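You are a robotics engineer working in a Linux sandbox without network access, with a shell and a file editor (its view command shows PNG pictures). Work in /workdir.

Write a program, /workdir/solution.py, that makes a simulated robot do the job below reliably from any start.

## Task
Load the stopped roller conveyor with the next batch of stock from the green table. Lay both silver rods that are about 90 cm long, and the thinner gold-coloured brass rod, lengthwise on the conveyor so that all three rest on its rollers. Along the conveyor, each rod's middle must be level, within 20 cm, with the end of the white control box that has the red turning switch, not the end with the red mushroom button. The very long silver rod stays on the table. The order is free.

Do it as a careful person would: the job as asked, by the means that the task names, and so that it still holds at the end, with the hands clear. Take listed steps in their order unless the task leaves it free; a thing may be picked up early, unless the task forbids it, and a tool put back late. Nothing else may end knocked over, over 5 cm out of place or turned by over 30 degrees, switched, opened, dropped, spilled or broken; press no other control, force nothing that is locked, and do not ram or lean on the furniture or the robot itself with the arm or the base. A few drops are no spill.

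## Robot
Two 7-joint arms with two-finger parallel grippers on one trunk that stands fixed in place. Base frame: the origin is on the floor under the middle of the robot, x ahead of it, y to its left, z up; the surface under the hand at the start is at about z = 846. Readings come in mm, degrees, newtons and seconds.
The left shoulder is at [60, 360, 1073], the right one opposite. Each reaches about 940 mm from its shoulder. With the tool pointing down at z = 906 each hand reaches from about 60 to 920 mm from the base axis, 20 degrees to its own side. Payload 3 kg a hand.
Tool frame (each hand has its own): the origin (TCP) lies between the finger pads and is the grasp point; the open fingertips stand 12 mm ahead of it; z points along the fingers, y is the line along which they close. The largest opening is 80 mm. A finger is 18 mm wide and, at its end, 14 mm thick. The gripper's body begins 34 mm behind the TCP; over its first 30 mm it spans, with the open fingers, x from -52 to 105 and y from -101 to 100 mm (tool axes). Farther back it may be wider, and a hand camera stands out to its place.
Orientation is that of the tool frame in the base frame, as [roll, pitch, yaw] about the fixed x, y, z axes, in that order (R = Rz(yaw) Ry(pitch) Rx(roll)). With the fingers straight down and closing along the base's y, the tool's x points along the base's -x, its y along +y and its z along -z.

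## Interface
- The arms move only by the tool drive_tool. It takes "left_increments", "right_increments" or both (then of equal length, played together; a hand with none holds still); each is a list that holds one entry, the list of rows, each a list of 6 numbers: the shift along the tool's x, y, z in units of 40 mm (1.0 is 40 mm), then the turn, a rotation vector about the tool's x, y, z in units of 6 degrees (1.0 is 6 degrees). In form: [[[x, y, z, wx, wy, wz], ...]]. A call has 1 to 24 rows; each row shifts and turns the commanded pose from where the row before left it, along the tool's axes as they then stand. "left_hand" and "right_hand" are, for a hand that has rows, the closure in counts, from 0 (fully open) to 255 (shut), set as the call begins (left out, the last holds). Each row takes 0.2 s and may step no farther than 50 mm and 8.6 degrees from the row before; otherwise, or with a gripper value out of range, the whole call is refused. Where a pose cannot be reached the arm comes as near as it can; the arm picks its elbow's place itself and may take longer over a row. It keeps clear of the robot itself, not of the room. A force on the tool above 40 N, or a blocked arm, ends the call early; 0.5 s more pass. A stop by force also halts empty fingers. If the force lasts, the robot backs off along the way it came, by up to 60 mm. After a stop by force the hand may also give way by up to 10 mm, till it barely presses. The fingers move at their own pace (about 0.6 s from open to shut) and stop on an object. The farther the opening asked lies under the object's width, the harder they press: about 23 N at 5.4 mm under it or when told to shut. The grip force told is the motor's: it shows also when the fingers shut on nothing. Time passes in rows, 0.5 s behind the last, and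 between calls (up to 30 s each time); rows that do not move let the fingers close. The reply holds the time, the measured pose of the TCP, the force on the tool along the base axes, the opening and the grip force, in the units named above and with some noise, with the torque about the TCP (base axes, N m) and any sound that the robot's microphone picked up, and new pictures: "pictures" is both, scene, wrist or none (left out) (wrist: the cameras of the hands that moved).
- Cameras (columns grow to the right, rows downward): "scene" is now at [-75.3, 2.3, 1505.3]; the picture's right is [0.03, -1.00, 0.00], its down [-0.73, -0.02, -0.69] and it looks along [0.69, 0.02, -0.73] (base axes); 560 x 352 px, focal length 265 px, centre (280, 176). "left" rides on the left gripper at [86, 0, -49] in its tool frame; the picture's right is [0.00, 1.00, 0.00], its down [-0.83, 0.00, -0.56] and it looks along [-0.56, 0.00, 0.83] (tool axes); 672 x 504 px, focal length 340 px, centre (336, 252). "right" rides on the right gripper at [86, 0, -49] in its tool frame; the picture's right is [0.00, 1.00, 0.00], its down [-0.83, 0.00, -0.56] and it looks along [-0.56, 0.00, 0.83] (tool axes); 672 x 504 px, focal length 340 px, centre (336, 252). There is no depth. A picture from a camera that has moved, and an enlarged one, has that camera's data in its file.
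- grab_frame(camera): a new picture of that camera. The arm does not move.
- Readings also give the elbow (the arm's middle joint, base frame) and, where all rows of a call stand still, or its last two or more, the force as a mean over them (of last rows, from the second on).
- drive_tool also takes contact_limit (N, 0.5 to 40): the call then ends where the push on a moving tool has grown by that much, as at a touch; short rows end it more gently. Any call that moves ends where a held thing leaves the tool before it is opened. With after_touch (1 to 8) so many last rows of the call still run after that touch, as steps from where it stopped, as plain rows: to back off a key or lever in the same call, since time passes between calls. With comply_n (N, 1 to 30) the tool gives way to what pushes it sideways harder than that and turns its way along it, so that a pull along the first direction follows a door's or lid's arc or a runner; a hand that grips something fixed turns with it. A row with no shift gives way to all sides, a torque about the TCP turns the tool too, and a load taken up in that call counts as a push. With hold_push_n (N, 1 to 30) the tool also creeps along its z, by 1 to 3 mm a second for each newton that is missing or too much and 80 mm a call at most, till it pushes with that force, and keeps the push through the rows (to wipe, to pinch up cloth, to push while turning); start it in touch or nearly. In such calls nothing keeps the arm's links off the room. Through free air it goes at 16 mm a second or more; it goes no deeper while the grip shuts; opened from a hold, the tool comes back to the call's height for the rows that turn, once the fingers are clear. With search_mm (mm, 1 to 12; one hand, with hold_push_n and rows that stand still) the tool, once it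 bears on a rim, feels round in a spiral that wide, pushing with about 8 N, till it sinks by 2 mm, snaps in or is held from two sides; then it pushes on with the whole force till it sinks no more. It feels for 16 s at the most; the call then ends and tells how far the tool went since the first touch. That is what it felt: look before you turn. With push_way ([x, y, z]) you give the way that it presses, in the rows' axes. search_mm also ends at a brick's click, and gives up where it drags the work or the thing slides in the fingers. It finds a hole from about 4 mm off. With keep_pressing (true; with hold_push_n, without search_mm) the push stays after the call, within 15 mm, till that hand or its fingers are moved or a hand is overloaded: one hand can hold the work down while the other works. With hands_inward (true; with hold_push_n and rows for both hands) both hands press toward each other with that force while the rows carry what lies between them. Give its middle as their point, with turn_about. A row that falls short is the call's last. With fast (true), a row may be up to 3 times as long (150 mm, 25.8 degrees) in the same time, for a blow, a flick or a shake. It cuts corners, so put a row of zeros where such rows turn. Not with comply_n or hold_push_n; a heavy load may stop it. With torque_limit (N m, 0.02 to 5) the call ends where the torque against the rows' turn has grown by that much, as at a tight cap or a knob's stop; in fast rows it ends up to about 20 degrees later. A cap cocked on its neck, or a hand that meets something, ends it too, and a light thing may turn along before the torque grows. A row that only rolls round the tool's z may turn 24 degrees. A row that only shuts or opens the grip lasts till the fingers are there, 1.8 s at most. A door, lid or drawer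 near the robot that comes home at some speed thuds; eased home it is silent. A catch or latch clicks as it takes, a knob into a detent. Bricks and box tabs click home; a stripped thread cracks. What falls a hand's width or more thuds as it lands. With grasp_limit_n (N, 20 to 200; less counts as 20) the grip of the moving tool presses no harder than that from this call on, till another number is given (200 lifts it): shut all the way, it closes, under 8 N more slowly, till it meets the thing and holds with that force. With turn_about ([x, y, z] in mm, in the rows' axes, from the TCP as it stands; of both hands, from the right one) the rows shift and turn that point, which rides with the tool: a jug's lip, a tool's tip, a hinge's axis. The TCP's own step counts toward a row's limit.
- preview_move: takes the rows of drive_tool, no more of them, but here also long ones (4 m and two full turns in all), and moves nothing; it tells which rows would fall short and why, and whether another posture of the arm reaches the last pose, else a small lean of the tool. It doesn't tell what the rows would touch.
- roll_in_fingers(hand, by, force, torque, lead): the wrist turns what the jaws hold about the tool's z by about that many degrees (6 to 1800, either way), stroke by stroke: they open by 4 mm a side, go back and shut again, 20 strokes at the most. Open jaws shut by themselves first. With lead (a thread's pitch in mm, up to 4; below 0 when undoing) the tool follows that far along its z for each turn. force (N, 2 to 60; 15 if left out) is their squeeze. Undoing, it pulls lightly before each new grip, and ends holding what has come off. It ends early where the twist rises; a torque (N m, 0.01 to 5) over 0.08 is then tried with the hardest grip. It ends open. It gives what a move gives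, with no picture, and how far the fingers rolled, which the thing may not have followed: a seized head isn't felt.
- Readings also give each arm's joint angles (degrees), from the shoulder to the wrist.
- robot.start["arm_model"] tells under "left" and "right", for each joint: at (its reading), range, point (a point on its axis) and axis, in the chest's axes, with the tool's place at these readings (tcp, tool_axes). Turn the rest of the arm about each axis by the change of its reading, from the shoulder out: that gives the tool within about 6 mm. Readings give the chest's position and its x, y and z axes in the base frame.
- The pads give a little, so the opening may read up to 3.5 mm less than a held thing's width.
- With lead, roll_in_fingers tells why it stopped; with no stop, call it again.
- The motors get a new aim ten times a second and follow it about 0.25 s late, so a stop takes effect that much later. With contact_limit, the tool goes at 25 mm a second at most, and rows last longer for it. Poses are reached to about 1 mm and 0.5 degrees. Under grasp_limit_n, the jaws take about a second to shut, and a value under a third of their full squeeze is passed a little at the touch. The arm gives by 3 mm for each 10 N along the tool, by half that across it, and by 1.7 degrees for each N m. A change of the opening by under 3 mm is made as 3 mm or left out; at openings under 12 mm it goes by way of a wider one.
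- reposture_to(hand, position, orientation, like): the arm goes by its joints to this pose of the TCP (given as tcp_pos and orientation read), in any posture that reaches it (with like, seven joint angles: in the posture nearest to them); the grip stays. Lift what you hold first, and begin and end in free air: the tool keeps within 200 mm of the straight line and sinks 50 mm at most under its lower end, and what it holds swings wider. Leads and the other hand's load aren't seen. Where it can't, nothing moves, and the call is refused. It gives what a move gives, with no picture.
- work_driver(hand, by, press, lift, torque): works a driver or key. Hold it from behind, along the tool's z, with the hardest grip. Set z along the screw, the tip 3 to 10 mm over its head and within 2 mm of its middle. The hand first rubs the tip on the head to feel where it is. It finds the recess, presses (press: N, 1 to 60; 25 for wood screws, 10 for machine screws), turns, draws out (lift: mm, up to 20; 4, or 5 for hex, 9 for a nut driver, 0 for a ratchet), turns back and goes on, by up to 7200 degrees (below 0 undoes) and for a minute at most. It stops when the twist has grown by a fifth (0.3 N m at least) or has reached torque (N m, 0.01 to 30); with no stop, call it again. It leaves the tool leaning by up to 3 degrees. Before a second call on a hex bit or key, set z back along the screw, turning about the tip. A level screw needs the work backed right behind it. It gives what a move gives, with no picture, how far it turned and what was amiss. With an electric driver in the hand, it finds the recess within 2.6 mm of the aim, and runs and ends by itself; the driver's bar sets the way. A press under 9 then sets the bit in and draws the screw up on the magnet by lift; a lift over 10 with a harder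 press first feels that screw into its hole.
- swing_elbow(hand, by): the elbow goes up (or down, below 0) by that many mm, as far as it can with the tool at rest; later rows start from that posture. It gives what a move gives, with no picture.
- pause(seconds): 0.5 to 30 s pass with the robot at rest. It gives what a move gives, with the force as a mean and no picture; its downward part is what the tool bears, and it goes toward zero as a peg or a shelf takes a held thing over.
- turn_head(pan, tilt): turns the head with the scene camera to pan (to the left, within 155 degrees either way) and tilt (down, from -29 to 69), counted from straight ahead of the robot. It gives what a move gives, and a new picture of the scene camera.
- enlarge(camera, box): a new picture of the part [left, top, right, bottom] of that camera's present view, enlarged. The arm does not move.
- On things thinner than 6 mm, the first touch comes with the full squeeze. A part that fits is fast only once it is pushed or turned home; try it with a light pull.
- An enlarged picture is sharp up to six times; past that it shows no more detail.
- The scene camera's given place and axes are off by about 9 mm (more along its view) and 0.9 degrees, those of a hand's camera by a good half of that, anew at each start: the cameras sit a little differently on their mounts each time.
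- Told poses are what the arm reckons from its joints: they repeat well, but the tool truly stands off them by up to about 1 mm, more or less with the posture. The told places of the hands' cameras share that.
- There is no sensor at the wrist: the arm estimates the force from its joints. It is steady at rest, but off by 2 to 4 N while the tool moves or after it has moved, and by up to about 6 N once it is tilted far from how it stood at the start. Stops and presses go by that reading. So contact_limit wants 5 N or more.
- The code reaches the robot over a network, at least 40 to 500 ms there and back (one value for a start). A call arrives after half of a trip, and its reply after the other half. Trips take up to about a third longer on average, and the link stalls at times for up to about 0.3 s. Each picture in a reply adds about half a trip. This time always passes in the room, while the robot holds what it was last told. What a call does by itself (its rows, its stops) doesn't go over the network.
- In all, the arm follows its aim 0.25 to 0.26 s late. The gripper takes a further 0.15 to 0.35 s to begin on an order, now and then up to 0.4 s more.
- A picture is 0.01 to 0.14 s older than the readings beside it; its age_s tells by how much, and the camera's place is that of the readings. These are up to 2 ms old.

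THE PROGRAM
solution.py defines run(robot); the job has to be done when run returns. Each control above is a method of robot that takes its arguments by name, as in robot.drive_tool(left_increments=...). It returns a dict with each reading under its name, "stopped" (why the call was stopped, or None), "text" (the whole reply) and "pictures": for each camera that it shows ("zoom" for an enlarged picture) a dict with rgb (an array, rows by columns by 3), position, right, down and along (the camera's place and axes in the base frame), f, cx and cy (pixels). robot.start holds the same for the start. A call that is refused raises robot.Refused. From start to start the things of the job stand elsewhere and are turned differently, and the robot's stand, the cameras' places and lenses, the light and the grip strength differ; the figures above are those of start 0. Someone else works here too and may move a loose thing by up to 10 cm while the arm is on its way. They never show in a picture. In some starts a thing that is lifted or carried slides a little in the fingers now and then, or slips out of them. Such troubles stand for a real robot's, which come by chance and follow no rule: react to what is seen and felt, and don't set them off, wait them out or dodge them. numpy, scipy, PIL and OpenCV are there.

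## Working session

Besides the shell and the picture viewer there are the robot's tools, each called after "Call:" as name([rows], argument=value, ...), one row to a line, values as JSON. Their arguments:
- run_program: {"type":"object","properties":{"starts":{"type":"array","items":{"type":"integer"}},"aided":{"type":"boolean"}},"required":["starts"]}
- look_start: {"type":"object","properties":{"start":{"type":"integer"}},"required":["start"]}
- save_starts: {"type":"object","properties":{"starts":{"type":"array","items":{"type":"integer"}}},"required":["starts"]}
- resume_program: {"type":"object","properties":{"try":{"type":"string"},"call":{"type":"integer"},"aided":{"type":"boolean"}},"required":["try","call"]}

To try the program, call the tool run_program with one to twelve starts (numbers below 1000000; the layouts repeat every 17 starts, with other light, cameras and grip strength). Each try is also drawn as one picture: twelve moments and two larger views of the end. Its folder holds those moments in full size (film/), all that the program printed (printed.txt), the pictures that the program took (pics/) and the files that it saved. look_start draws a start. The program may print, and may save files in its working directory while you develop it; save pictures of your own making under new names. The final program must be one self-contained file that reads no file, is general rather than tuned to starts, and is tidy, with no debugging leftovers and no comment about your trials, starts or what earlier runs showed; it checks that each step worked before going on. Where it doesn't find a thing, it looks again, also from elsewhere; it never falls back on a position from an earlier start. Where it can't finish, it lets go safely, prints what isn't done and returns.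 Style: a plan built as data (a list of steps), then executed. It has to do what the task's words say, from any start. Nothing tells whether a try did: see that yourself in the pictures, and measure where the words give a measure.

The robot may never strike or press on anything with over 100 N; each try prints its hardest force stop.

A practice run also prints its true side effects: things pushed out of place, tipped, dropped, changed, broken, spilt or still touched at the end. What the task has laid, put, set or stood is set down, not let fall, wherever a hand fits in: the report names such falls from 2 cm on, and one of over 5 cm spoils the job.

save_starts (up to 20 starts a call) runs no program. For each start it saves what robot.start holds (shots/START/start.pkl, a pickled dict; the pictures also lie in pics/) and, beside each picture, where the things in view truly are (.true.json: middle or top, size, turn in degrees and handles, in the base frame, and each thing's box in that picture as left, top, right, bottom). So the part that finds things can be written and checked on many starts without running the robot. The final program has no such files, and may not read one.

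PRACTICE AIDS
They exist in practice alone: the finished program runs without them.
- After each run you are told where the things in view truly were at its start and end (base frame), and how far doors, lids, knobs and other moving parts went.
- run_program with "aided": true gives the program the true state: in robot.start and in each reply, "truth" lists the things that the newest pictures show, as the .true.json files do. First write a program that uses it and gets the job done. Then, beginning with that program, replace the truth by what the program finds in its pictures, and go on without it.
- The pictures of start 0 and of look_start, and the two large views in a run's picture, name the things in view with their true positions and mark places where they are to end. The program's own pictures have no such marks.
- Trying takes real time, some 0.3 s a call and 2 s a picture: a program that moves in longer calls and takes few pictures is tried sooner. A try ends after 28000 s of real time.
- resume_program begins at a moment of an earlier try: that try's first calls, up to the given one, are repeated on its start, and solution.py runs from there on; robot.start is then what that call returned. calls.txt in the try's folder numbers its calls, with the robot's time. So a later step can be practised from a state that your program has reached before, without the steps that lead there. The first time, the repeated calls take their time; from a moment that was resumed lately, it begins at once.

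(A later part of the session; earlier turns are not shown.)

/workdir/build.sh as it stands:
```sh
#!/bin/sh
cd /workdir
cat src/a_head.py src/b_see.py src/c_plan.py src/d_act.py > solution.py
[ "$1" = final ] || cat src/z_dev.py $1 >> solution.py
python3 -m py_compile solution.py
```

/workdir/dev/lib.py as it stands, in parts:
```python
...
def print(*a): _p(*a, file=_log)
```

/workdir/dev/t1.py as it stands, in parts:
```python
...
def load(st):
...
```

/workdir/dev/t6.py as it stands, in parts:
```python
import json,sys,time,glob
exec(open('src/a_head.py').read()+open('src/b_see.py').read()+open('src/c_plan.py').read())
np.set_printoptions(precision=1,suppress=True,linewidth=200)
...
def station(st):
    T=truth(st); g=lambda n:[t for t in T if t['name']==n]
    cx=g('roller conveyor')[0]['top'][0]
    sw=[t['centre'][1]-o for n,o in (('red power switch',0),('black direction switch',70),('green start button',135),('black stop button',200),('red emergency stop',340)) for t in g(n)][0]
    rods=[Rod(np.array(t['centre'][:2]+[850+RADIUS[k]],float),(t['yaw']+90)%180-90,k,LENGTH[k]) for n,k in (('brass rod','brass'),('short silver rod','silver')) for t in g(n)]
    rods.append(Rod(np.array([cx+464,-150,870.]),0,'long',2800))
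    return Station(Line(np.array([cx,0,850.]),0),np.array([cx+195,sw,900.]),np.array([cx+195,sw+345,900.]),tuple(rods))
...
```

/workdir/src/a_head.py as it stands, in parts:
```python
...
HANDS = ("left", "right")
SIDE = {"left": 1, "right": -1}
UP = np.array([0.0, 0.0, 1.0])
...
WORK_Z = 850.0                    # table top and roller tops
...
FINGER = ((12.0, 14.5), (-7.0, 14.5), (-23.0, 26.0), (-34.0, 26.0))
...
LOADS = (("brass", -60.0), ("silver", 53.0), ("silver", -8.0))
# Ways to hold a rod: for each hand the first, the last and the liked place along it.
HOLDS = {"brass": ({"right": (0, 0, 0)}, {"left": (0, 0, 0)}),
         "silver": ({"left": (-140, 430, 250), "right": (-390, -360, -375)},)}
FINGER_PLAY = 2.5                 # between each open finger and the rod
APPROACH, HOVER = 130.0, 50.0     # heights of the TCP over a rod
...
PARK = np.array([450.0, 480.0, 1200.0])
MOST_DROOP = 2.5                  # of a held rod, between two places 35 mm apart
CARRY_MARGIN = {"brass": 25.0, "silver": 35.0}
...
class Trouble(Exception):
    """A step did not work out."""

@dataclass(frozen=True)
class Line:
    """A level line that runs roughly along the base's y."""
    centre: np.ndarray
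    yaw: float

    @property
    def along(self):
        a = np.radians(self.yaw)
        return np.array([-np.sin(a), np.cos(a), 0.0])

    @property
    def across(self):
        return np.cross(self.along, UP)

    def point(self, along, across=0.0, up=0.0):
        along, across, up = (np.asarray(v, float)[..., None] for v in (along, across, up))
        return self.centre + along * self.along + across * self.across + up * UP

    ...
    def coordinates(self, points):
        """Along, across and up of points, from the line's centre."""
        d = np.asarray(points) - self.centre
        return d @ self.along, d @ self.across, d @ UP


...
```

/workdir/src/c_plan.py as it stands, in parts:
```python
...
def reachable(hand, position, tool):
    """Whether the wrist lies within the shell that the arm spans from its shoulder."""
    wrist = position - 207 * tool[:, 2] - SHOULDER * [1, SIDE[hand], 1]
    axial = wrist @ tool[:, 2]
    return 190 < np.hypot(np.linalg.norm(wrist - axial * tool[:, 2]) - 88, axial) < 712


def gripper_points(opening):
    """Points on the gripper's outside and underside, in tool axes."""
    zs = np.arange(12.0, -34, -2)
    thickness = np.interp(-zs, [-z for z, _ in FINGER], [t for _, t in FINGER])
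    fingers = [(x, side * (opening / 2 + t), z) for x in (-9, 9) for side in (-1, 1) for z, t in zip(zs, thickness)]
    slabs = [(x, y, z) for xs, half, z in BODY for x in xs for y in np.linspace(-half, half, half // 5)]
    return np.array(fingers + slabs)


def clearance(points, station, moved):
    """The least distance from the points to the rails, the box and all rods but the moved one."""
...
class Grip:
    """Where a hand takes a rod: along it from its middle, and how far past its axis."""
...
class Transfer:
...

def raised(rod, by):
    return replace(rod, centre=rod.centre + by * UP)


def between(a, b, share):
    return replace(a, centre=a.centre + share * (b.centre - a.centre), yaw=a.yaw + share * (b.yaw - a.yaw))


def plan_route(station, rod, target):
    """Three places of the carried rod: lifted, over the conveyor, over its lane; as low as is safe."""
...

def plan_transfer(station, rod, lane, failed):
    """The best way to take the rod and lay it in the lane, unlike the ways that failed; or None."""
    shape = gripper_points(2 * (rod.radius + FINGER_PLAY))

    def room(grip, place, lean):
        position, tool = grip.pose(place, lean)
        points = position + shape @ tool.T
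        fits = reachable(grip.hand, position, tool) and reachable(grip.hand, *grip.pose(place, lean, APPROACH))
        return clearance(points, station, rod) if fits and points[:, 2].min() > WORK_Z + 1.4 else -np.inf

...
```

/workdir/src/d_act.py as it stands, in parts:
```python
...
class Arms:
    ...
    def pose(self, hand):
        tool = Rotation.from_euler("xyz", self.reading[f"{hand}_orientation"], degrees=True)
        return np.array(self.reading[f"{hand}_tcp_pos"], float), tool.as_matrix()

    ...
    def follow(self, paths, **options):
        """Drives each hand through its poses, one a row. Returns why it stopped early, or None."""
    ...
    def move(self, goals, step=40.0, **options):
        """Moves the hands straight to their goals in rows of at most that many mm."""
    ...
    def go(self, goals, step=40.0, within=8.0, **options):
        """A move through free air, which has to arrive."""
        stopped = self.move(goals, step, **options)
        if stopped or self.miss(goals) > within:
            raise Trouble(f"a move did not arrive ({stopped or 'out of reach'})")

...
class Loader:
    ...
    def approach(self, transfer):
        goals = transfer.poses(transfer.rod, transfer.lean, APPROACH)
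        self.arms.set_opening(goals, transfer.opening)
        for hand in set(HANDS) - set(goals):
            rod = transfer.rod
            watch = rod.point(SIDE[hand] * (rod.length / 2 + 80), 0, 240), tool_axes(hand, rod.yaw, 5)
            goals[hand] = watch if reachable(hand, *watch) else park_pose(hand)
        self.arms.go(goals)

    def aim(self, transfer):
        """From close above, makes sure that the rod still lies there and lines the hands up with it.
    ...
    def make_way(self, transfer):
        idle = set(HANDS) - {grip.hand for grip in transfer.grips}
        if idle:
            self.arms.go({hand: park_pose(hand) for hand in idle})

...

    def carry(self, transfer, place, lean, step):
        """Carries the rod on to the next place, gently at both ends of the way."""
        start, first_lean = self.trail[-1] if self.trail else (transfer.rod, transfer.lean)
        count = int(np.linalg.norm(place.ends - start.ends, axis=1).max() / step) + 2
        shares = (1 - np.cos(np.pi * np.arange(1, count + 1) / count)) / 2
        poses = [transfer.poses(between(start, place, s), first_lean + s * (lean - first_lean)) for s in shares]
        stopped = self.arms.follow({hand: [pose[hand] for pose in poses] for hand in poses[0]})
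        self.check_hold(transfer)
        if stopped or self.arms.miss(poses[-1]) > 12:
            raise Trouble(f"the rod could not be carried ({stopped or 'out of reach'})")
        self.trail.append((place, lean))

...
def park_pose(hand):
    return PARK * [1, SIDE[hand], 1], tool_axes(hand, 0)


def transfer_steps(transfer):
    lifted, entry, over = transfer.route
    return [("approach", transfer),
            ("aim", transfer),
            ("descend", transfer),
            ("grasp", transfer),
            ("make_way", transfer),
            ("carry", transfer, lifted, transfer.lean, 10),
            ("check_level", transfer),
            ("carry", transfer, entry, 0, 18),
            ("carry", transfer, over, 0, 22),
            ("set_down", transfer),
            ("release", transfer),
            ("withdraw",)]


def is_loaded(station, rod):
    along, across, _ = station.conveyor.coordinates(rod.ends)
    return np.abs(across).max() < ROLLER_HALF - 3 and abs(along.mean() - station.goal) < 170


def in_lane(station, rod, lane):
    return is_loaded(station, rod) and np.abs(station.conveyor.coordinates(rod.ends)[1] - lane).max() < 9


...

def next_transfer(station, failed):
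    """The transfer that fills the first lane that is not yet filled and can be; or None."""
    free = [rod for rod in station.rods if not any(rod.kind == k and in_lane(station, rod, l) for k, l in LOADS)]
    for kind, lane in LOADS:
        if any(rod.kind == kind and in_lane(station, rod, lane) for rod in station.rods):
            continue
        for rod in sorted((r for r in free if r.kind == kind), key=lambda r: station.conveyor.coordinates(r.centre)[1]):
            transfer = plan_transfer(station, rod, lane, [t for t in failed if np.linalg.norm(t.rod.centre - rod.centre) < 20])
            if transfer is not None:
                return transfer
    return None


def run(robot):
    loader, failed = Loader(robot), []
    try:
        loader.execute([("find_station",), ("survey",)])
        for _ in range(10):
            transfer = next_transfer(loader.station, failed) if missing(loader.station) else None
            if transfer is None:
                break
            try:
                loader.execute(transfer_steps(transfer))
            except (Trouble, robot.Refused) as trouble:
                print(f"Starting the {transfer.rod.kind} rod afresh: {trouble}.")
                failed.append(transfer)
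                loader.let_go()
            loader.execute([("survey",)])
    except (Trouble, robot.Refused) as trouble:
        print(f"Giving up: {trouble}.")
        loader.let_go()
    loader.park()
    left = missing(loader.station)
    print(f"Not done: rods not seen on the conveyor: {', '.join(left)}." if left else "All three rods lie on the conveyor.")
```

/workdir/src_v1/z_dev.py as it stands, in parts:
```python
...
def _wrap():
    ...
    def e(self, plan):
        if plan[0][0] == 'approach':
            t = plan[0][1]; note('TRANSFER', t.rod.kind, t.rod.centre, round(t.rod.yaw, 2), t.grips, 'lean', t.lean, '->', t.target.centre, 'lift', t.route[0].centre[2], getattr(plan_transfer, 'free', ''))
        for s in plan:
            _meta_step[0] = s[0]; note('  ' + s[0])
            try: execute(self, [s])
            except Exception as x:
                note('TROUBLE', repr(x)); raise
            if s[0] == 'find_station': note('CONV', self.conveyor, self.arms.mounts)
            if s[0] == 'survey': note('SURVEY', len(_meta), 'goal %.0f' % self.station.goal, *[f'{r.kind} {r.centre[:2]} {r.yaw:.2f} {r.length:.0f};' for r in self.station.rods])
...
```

```bash
cd /workdir && grep -A3 "approach" runs/015_start24/log.txt | grep "^    t" | grep " r \[" | cut -c1-200; tail -5 runs/015_start24/calls.txt | cut -c1-300; python3 - <<'E'
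import pickle
s=pickle.load(open('shots/0/start.pkl','rb'))
for h in ('left',):
    print([ (j['at'],j['range']) for j in s['arm_model'][h]['joints']] if 'joints' in s['arm_model'][h] else s['arm_model'][h])
print([k for k in s])
E
```

```text
    t40 r [ 543.8 -320.7  993.3] e[ 0.4 -0.3 -0.2] F[ 0.3 -0.4  1.7] w30.2 l [ 526.2  159.3 1102.6] e[-0.5 -0.2  0.1] F[-0.6 -0.5 -0.5] w80.0 
    t42 r [ 543.3 -320.1  913.7] e[-0.1  0.3  0.2] F[1.1 0.2 0.8] w30.2 
    t120 l [ 295.4 -319.1  992.7] e[ 2.   0.7 -0.8] F[ 1.3 -1.5 -1. ] w29.6 r [ 299.6 -798.6 1100.3] e[ 1.3  1.2 -2.2] F[ 1.9 -1.3  0.6] w79.8 
    t188 l [ 292.2 -319.1  996.5] e[-1.3  0.7  3. ] F[ 0.7  0.8 -1.7] w30.2 r [ 297.5 -799.2 1101.9] e[-0.9  0.6 -0.6] F[ 0.8 -0.1  1.3] w79.8 
    t256 l [ 295.3 -319.   992.9] e[ 1.7  0.8 -0.6] F[-0.7 -0.6 -2.2] w29.6 r [ 299.3 -798.4 1103.7] e[0.7 1.4 1.2] F[ 1.4 -1.5  0.3] w79.8 
    t324 l [ 294.8 -319.2  992.8] e[ 1.2  0.6 -0.7] F[-0.7  0.3 -0.8] w29.9 r [ 298.  -799.8 1100.2] e[-0.5  0.  -2.3] F[ 0.4 -1.3  0.3] w79.8 
    t397 l [ 294.3 -318.9  993.5] e[0.8 0.9 0. ] F[ 0.2  0.4 -1.9] w29.3 r [ 297.1 -798.  1102.3] e[-1.2  1.8 -0.2] F[ 0.5 -1.6 -0.7] w79.8 
    t465 l [ 294.3 -320.2  993.8] e[ 0.8 -0.4  0.3] F[ 0.3 -1.3 -2.4] w29.6 r [ 298.5 -799.1 1102.5] e[-0.2  0.7  0. ] F[ 0.  -1.   0.8] w79.8 
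    t533 l [ 303.3 -300.1 1001.1] e[ 9.7 19.7  7.6] F[ 0.2  0.4 -1.5] w29.6 r [ 300.1 -801.5 1102.3] e[ 1.4 -1.7 -0.2] F[ 1.5 -2.  -0.1] w79.8 
    t588 l [ 305.6 -297.  1001.5] e[12.2 22.8  8. ] F[ 0.9  1.6 -2.2] w29.3 r [ 298.  -800.4 1102.2] e[-0.5 -0.6 -0.3] F[ 1.2 -1.1  0.3] w79.8 
    t645 l [ 306.2 -296.7 1002.2] e[12.6 23.1  8.7] F[ 0.6  0.6 -1.5] w29.3 r [ 299.3 -800.2 1102.2] e[ 0.7 -0.4 -0.3] F[ 1.2 -0.1  1.8] w79.8 
276 688.1 s drive_tool
277 689.0 s drive_tool
278 691.5 s drive_tool
279 692.4 s drive_tool
280 698.9 s drive_tool
{'at': [13.08, -1.4, 5.49, 116.61, 0.13, 64.81, 18.43], 'range': [[-164.0, 164.0], [-99.0, 99.0], [-164.0, 164.0], [6.0, 174.0], [-164.0, 164.0], [-33.0, 179.0], [-209.0, 119.0]], 'point': [[60.0, 360.0, 0.0], [60.0, 360.0, 0.0], [52.5, 361.7, 315.9], [130.7, 335.5, 317.9], [493.4, 213.9, 228.9], [493.4, 213.9, 228.9], [576.8, 186.0, 121.9]], 'axis': [[0.0, 0.0, -1.0], [0.2264, 0.974, 0.0], [0.0238, -0.0055, -0.9997], [0.3185, 0.9479, 0.0023], [-0.8579, 0.2872, 0.4261], [0.3175, 0.9483, 0.0002], [0.0005, -0.0004, 1.0]], 'slides': [False, False, False, False, False, False, False], 'tcp': [576.7, 186.0, 21.9], 'tool_axes': [[-1.0, 0.0015, 0.0005], [0.0015, 1.0, 0.0004], [-0.0005, 0.0004, -1.0]]}
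['stopped', 'text', 't', 'left_tcp_pos', 'left_orientation', 'left_ft_force', 'left_ft_torque', 'left_gripper_width', 'left_gripper_force', 'left_joint angles', 'left_elbow', 'right_tcp_pos', 'right_orientation', 'right_ft_force', 'right_ft_torque', 'right_gripper_width', 'right_gripper_force', 'right_joint angles', 'right_elbow', 'chest position', 'chest axes', 'head pan, tilt', 'pictures', 'arm_model']
```

```bash
cd /workdir && python3 - <<'E'
p='src/a_head.py'; s=open(p).read()
s=s.replace('''# Ways to hold a rod: for each hand the first, the last and the liked place along it.
HOLDS = {"brass": ({"right": (0, 0, 0)}, {"left": (0, 0, 0)}),
''','''# Ways to hold a rod, the best first: for each hand the first, the last and the liked place along it.
HOLDS = {"brass": ({"right": (0, 0, 0)}, {"left": (150, 360, 255), "right": (-360, -150, -255)},
                   {"left": (0, 0, 0)}),
''')
s=s.replace('''MOST_DROOP =''','''ROLL_STROKE = 7.0                 # how far one stroke of the fingertips rolls a rod
MOST_DROOP =''')
open(p,'w').write(s)

p='src/c_plan.py'; s=open(p).read()
s=s.replace('''    fingers = [(x, side * (opening / 2 + t), z) for x in (-9, 9) for side in (-1, 1) for z, t in zip(zs, thickness)]
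''','''    outline = [(5.0, zs[0]), (10.0, zs[0]), *zip(thickness, zs)]
    fingers = [(x, side * (opening / 2 + t), z) for x in (-9, 9) for side in (-1, 1) for t, z in outline]
''')
a=s.index('@dataclass\nclass Transfer'); b=s.index('def raised')
s=s[:a]+'''@dataclass
class Transfer:
    """One rod's way: where it lies, how it is taken, and where it goes. With no route it is rolled."""
    rod: Rod
    target: Rod
    grips: tuple
    opening: float
    lean: float = 0.0
    route: tuple = ()
    seen_twice: bool = False

    def poses(self, rod, lean, back=0.0):
        return {grip.hand: grip.pose(rod, lean, back) for grip in self.grips}


'''+s[b:]
a=s.index('def plan_transfer')
s=s[:a]+'''def room(station, rod, shape, grip, place, lean):
    """The clearance of a gripper of this shape with the rod at that place; none where it cannot get."""
    position, tool = grip.pose(place, lean)
    points = position + shape @ tool.T
    fits = reachable(grip.hand, position, tool) and reachable(grip.hand, *grip.pose(place, lean, APPROACH))
    return clearance(points, station, rod) if fits and points[:, 2].min() > WORK_Z + 1.4 else -np.inf


def plan_transfer(station, rod, lane, failed):
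    """The best way to take the rod and lay it in the lane, unlike the ways that failed; or None."""
    opening = 2 * (rod.radius + FINGER_PLAY)
    shape, needed = gripper_points(opening), min(-3 + 1.5 * len(failed), 1)

    def merit(grip, free, spans):
        tried = sum(g.hand == grip.hand and abs(g.along - grip.along) < 30 for t in failed for g in t.grips)
        return 3 * min(free[grip], 3) + 0.6 * grip.depth - abs(grip.along - spans[grip.hand][2]) / 60 - 3 * tried

    targets = {shift: replace(rod, centre=station.conveyor.point(station.goal + shift, lane, rod.radius),
                              yaw=station.conveyor.yaw) for shift in (0, -30, -60, -90, 30, 60)}
    ways = []
    for rank, spans in enumerate(HOLDS[rod.kind]):
        grips = [Grip(hand, along, depth) for hand, (low, high, _) in spans.items()
                 for along in np.arange(low, high + 1, 15.0) for depth in (4, 2, 0, -1, -2.5, -4)]
        picking = {lean: {g: room(station, rod, shape, g, rod, lean) for g in grips} for lean in range(0, 16, 3)}
        placing = {shift: {g: room(station, rod, shape, g, targets[shift], 0) for g in grips} for shift in targets}
        for shift, lean in itertools.product(placing, picking):
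            free = {g: min(picking[lean][g], placing[shift][g] + 1) for g in grips}
            chosen = tuple(max((g for g in grips if g.hand == hand), key=lambda g: merit(g, free, spans))
                           for hand in spans)
            if min(free[g] for g in chosen) >= needed:
                score = np.mean([merit(g, free, spans) for g in chosen]) - 0.2 * lean - abs(shift) / 100 - 8 * rank
                ways.append((score, Transfer(rod, targets[shift], chosen, opening, lean, seen_twice=bool(failed))))
    if not ways:
        return None
    best = max(ways, key=lambda way: way[0])[1]
    return replace(best, route=plan_route(station, rod, best.target))


def plan_roll(station, rod):
    """A way to roll a rod that lies too close to something toward its freer side; or None."""
    along, shape = np.linspace(-rod.length / 2, rod.length / 2, 40), gripper_points(0)
    space, side = max((clearance(rod.point(along, s * (rod.radius + 25)), station, rod), s) for s in (-1, 1))
    start, end = (replace(rod, centre=rod.point(0, side * (4 + n * ROLL_STROKE))) for n in (0, 3))
    for along, hand in itertools.product(sorted(range(-300, 301, 30), key=abs), HANDS):
        grip = Grip(hand, along, -rod.radius - FINGER[0][0])
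        if space > 0 and SIDE[hand] * rod.point(along)[1] > -50 and room(station, rod, shape, grip, start, 0) > 0.5:
            return Transfer(start, end, (grip,), 0.0)
    return None


'''
open(p,'w').write(s)

p='src/d_act.py'; s=open(p).read()
s=s.replace('''            goals[hand] = watch if reachable(hand, *watch) else park_pose(hand)
        self.arms.go(goals)
''','''            goals[hand] = watch if reachable(hand, *watch) else park_pose(hand)
        self.arms.go(goals, within=60)
''')
s=s.replace('''            self.arms.go({hand: park_pose(hand) for hand in idle})''','''            self.arms.go({hand: park_pose(hand) for hand in idle}, within=60)''')
s=s.replace('''    def carry(self''','''    def roll(self, transfer, share):
        """Sets the shut fingers lightly on the rod's top and draws them sideways, which rolls it."""
        place = between(transfer.rod, transfer.target, share)
        stroke = (transfer.target.centre - transfer.rod.centre) * 2 / 3
        self.arms.go(transfer.poses(place, 0, 10), 15)
        if not self.arms.move(transfer.poses(place, 0, -6), 1.5, contact_limit=7):
            raise Trouble("the fingers did not meet the rod")
        (hand, (aim, tool)), = transfer.poses(place, 0).items()
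        touch = np.append(aim[:2], self.arms.pose(hand)[0][2])
        path = [touch - 2 * UP + s * stroke for s in (0, 0, *np.linspace(0, 1, 10), 1, 1)]
        path += [touch + stroke + rise * UP for rise in (0, 4, 12)]
        self.arms.follow({hand: [(position, tool) for position in path]})

    def carry(self''')
s=s.replace('''def transfer_steps(transfer):
    lifted''','''def transfer_steps(transfer):
    if not transfer.route:
        return [("approach", transfer), *[("roll", transfer, n / 3) for n in range(3)], ("withdraw",)]
    lifted''')
a=s.index('def next_transfer'); b=s.index('def run(')
s=s[:a]+'''def next_transfer(station, failed):
    """The transfer that fills the first open lane it can, else one that frees a rod; or None."""
    lanes = [(k, lane) for k, lane in LOADS if not any(in_lane(station, rod, k, lane) for rod in station.rods)]
    rods = [rod for rod in station.rods if not any(in_lane(station, rod, *load) for load in LOADS)]
    rods.sort(key=lambda rod: station.conveyor.coordinates(rod.centre)[1])
    jobs = [(rod, lane, [t for t in failed if np.linalg.norm(t.rod.centre - rod.centre) < 15])
            for kind, lane in lanes for rod in rods if rod.kind == kind]
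    jobs = [(rod, lane, tries) for rod, lane, tries in jobs if len(tries) < MOST_TRIES]
    plans = itertools.chain((plan_transfer(station, *job) for job in jobs),
                            (plan_roll(station, rod) for rod, _, _ in jobs))
    return next(filter(None, plans), None)


'''+s[b:]
s=s.replace('''def in_lane(station, rod, lane):
    return is_loaded(station, rod) and np.abs(station.conveyor.coordinates(rod.ends)[1] - lane).max() < 9''','''def in_lane(station, rod, kind, lane):
    off = np.abs(station.conveyor.coordinates(rod.ends)[1] - lane).max()
    return rod.kind == kind and is_loaded(station, rod) and off < 9''')
s=s.replace("for _ in range(10):","for _ in range(MOST_TRIES * len(LOADS)):")
open(p,'w').write(s)
p='src/a_head.py'; s=open(p).read()
s=s.replace('''ROLL_STROKE =''','''MOST_TRIES = 5                    # at a rod in one and the same place
ROLL_STROKE =''')
open(p,'w').write(s)
p='src/z_dev.py'; s=open(p).read()
s=s.replace("'lift', t.route[0].centre[2], getattr(plan_transfer, 'free', ''))","'lift', t.route and t.route[0].centre[2], [(round(room(self.station, min(self.station.rods, key=lambda r: np.linalg.norm(r.centre-t.rod.centre)), gripper_points(t.opening), g, p, l), 1)) for g in t.grips for p, l in ((t.rod, t.lean), (t.target, 0))])")
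open(p,'w').write(s)
E
cat dev/t6.py
```

```text
import json,sys,time,glob
exec(open('src/a_head.py').read()+open('src/b_see.py').read()+open('src/c_plan.py').read())
np.set_printoptions(precision=1,suppress=True,linewidth=200)
def truth(st):
    T={}
    for f in glob.glob(f'shots/{st}/pics/*.true.json'):
        j=json.load(open(f)); j=j['things'] if isinstance(j,dict) else j
        for t in j: T[(t['name'],tuple(t.get('centre',t.get('top',[]))))]=t
    return list(T.values())
def station(st):
    T=truth(st); g=lambda n:[t for t in T if t['name']==n]
    cx=g('roller conveyor')[0]['top'][0]
    sw=[t['centre'][1]-o for n,o in (('red power switch',0),('black direction switch',70),('green start button',135),('black stop button',200),('red emergency stop',340)) for t in g(n)][0]
    rods=[Rod(np.array(t['centre'][:2]+[850+RADIUS[k]],float),(t['yaw']+90)%180-90,k,LENGTH[k]) for n,k in (('brass rod','brass'),('short silver rod','silver')) for t in g(n)]
    rods.append(Rod(np.array([cx+464,-150,870.]),0,'long',2800))
    return Station(Line(np.array([cx,0,850.]),0),np.array([cx+195,sw,900.]),np.array([cx+195,sw+345,900.]),tuple(rods))
if __name__=='__main__':
  for st in range(17):
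    try: S=station(st)
    except Exception as e: print(st,'no truth',e); continue
    print(st,'cx',S.conveyor.centre[0],'goal',S.goal,len(S.rods))
    for kind,lane in LOADS:
        c=sorted([r for r in S.rods if r.kind==kind and r.centre[0]>S.conveyor.centre[0]+100],key=lambda r:r.centre[0])
        if not c: continue
        t0=time.time(); t=plan_transfer(S,c[0],lane,[])
        if t is None: print('   NONE',c[0]); continue
        print('   ',kind,c[0].centre[:2],[(g.hand[0],int(g.along),g.depth) for g in t.grips],'lean',t.lean,'y',t.target.centre[1]-S.goal,'lift',t.route[0].centre[2]-c[0].centre[2],np.array(plan_transfer.free).ravel(),'%.1fs'%(time.time()-t0))
        S=replace(S,rods=tuple(t.target if r is c[0] else r for r in S.rods))
```

```bash
cd /workdir && python3 - <<'E'
s=open('dev/t6.py').read()
s=s[:s.index("if __name__")]+'''if __name__=='__main__':
  for st in range(17):
    S=station(st); o=[]
    for kind,lane in LOADS:
        c=sorted([r for r in S.rods if r.kind==kind and r.centre[0]>S.conveyor.centre[0]+100],key=lambda r:r.centre[0])
        if not c: continue
        t0=time.time(); t=plan_transfer(S,c[0],lane,[])
        if t is None: o.append('NONE'); continue
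        o.append(' '.join(f'{g.hand[0]}{int(g.along)}/{g.depth}({room(S,c[0],gripper_points(t.opening),g,c[0],t.lean):.1f})' for g in t.grips)+f' L{t.lean} y{t.target.centre[1]-S.goal:.0f} {time.time()-t0:.1f}s')
        S=replace(S,rods=tuple(t.target if r is c[0] else r for r in S.rods))
    print(st,' | '.join(o))
'''
open('dev/t6.py','w').write(s)
E
python3 dev/t6.py
```

```text
0 r0/-1(11.6) L0 y0 0.5s | l-110/4(4.5) r-375/4(4.5) L0 y0 1.1s | l250/2(16.6) r-375/2(16.6) L6 y0 0.8s
1 r0/-1(7.5) L0 y0 0.5s | l-50/4(4.0) r-375/4(10.5) L0 y0 1.1s | l250/2(12.4) r-375/2(12.4) L0 y0 1.0s
2 r0/-1(21.5) L0 y0 0.4s | l-50/4(4.0) r-375/4(10.5) L0 y0 1.1s | l250/2(12.4) r-375/2(12.4) L0 y0 1.0s
3 r0/-1(21.5) L0 y0 0.4s | l-50/4(4.0) r-375/4(10.5) L0 y0 1.0s | l250/2(12.4) r-375/2(12.4) L0 y0 1.0s
4 r0/-1(10.1) L0 y0 0.5s | l-50/4(4.0) r-375/4(10.5) L0 y0 1.1s | l250/2(12.4) r-375/2(12.4) L0 y0 1.0s
5 r0/-1(21.5) L0 y0 0.5s | l-125/4(4.0) r-375/4(10.7) L0 y0 1.1s | l250/2(12.4) r-375/2(12.4) L0 y0 1.0s
6 r0/-1(16.7) L0 y0 0.5s | l-50/4(4.0) r-375/4(10.5) L0 y0 1.1s | l250/2(12.4) r-375/2(12.4) L0 y0 1.0s
7 r0/-1(13.7) L0 y0 0.4s | l-50/4(4.0) r-375/4(10.5) L0 y0 1.1s | l250/2(12.4) r-375/2(12.4) L0 y0 1.1s
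8 r0/-1(21.5) L0 y0 0.4s | l-50/4(4.0) r-375/4(9.4) L0 y0 1.1s | l250/0(4.0) r-375/2(12.2) L0 y0 0.9s
9 r0/-1(21.5) L0 y0 0.5s | l-65/4(5.3) r-375/4(9.7) L0 y0 1.1s | l250/2(12.4) r-375/2(12.4) L0 y0 1.0s
10 r0/-4(0.5) L0 y0 0.5s | l-50/4(4.0) r-375/4(10.5) L0 y0 1.1s | l250/2(12.4) r-375/2(12.4) L0 y0 1.0s
11 r0/-1(6.1) L0 y0 0.4s | l-50/4(4.0) r-375/4(10.5) L0 y0 1.1s | l250/2(12.4) r-375/2(12.4) L0 y0 1.1s
12 r0/-1(12.3) L0 y0 0.5s | l-50/4(4.0) r-375/4(10.5) L0 y0 1.1s | l250/2(12.4) r-375/2(12.4) L0 y0 1.1s
13 r0/-1(13.0) L0 y0 0.5s | l-50/4(4.0) r-375/4(10.1) L0 y0 1.0s | l160/0(-0.6) r-375/0(8.6) L9 y0 0.8s
14 r0/-1(7.6) L0 y0 0.4s | l-50/4(4.0) r-375/4(10.5) L0 y0 1.0s | l250/2(12.4) r-375/2(12.4) L0 y0 1.0s
15 r0/-1(21.5) L0 y0 0.4s | l-50/4(4.0) r-375/4(10.5) L0 y0 1.1s | l250/2(12.4) r-375/2(12.4) L0 y0 1.0s
16 r0/-1(8.4) L0 y0 0.5s | l-50/4(4.0) r-375/4(10.5) L0 y0 1.1s | l250/2(12.4) r-375/2(12.4) L0 y0 1.0s
```

```bash
cd /workdir && python3 dev/mkfault.py "{7:('drop',0,2,0.4,'r'),11:('drop',0,2,0.15,'r'),2:('drop',1,1,0.5,'l'),3:('drop',2,1,0.6,'r'),4:('drop',1,3,0.5,'lr'),12:('drop',2,3,0.5,'l')}" && ./build.sh dev/fault.py
```

```text
17
```

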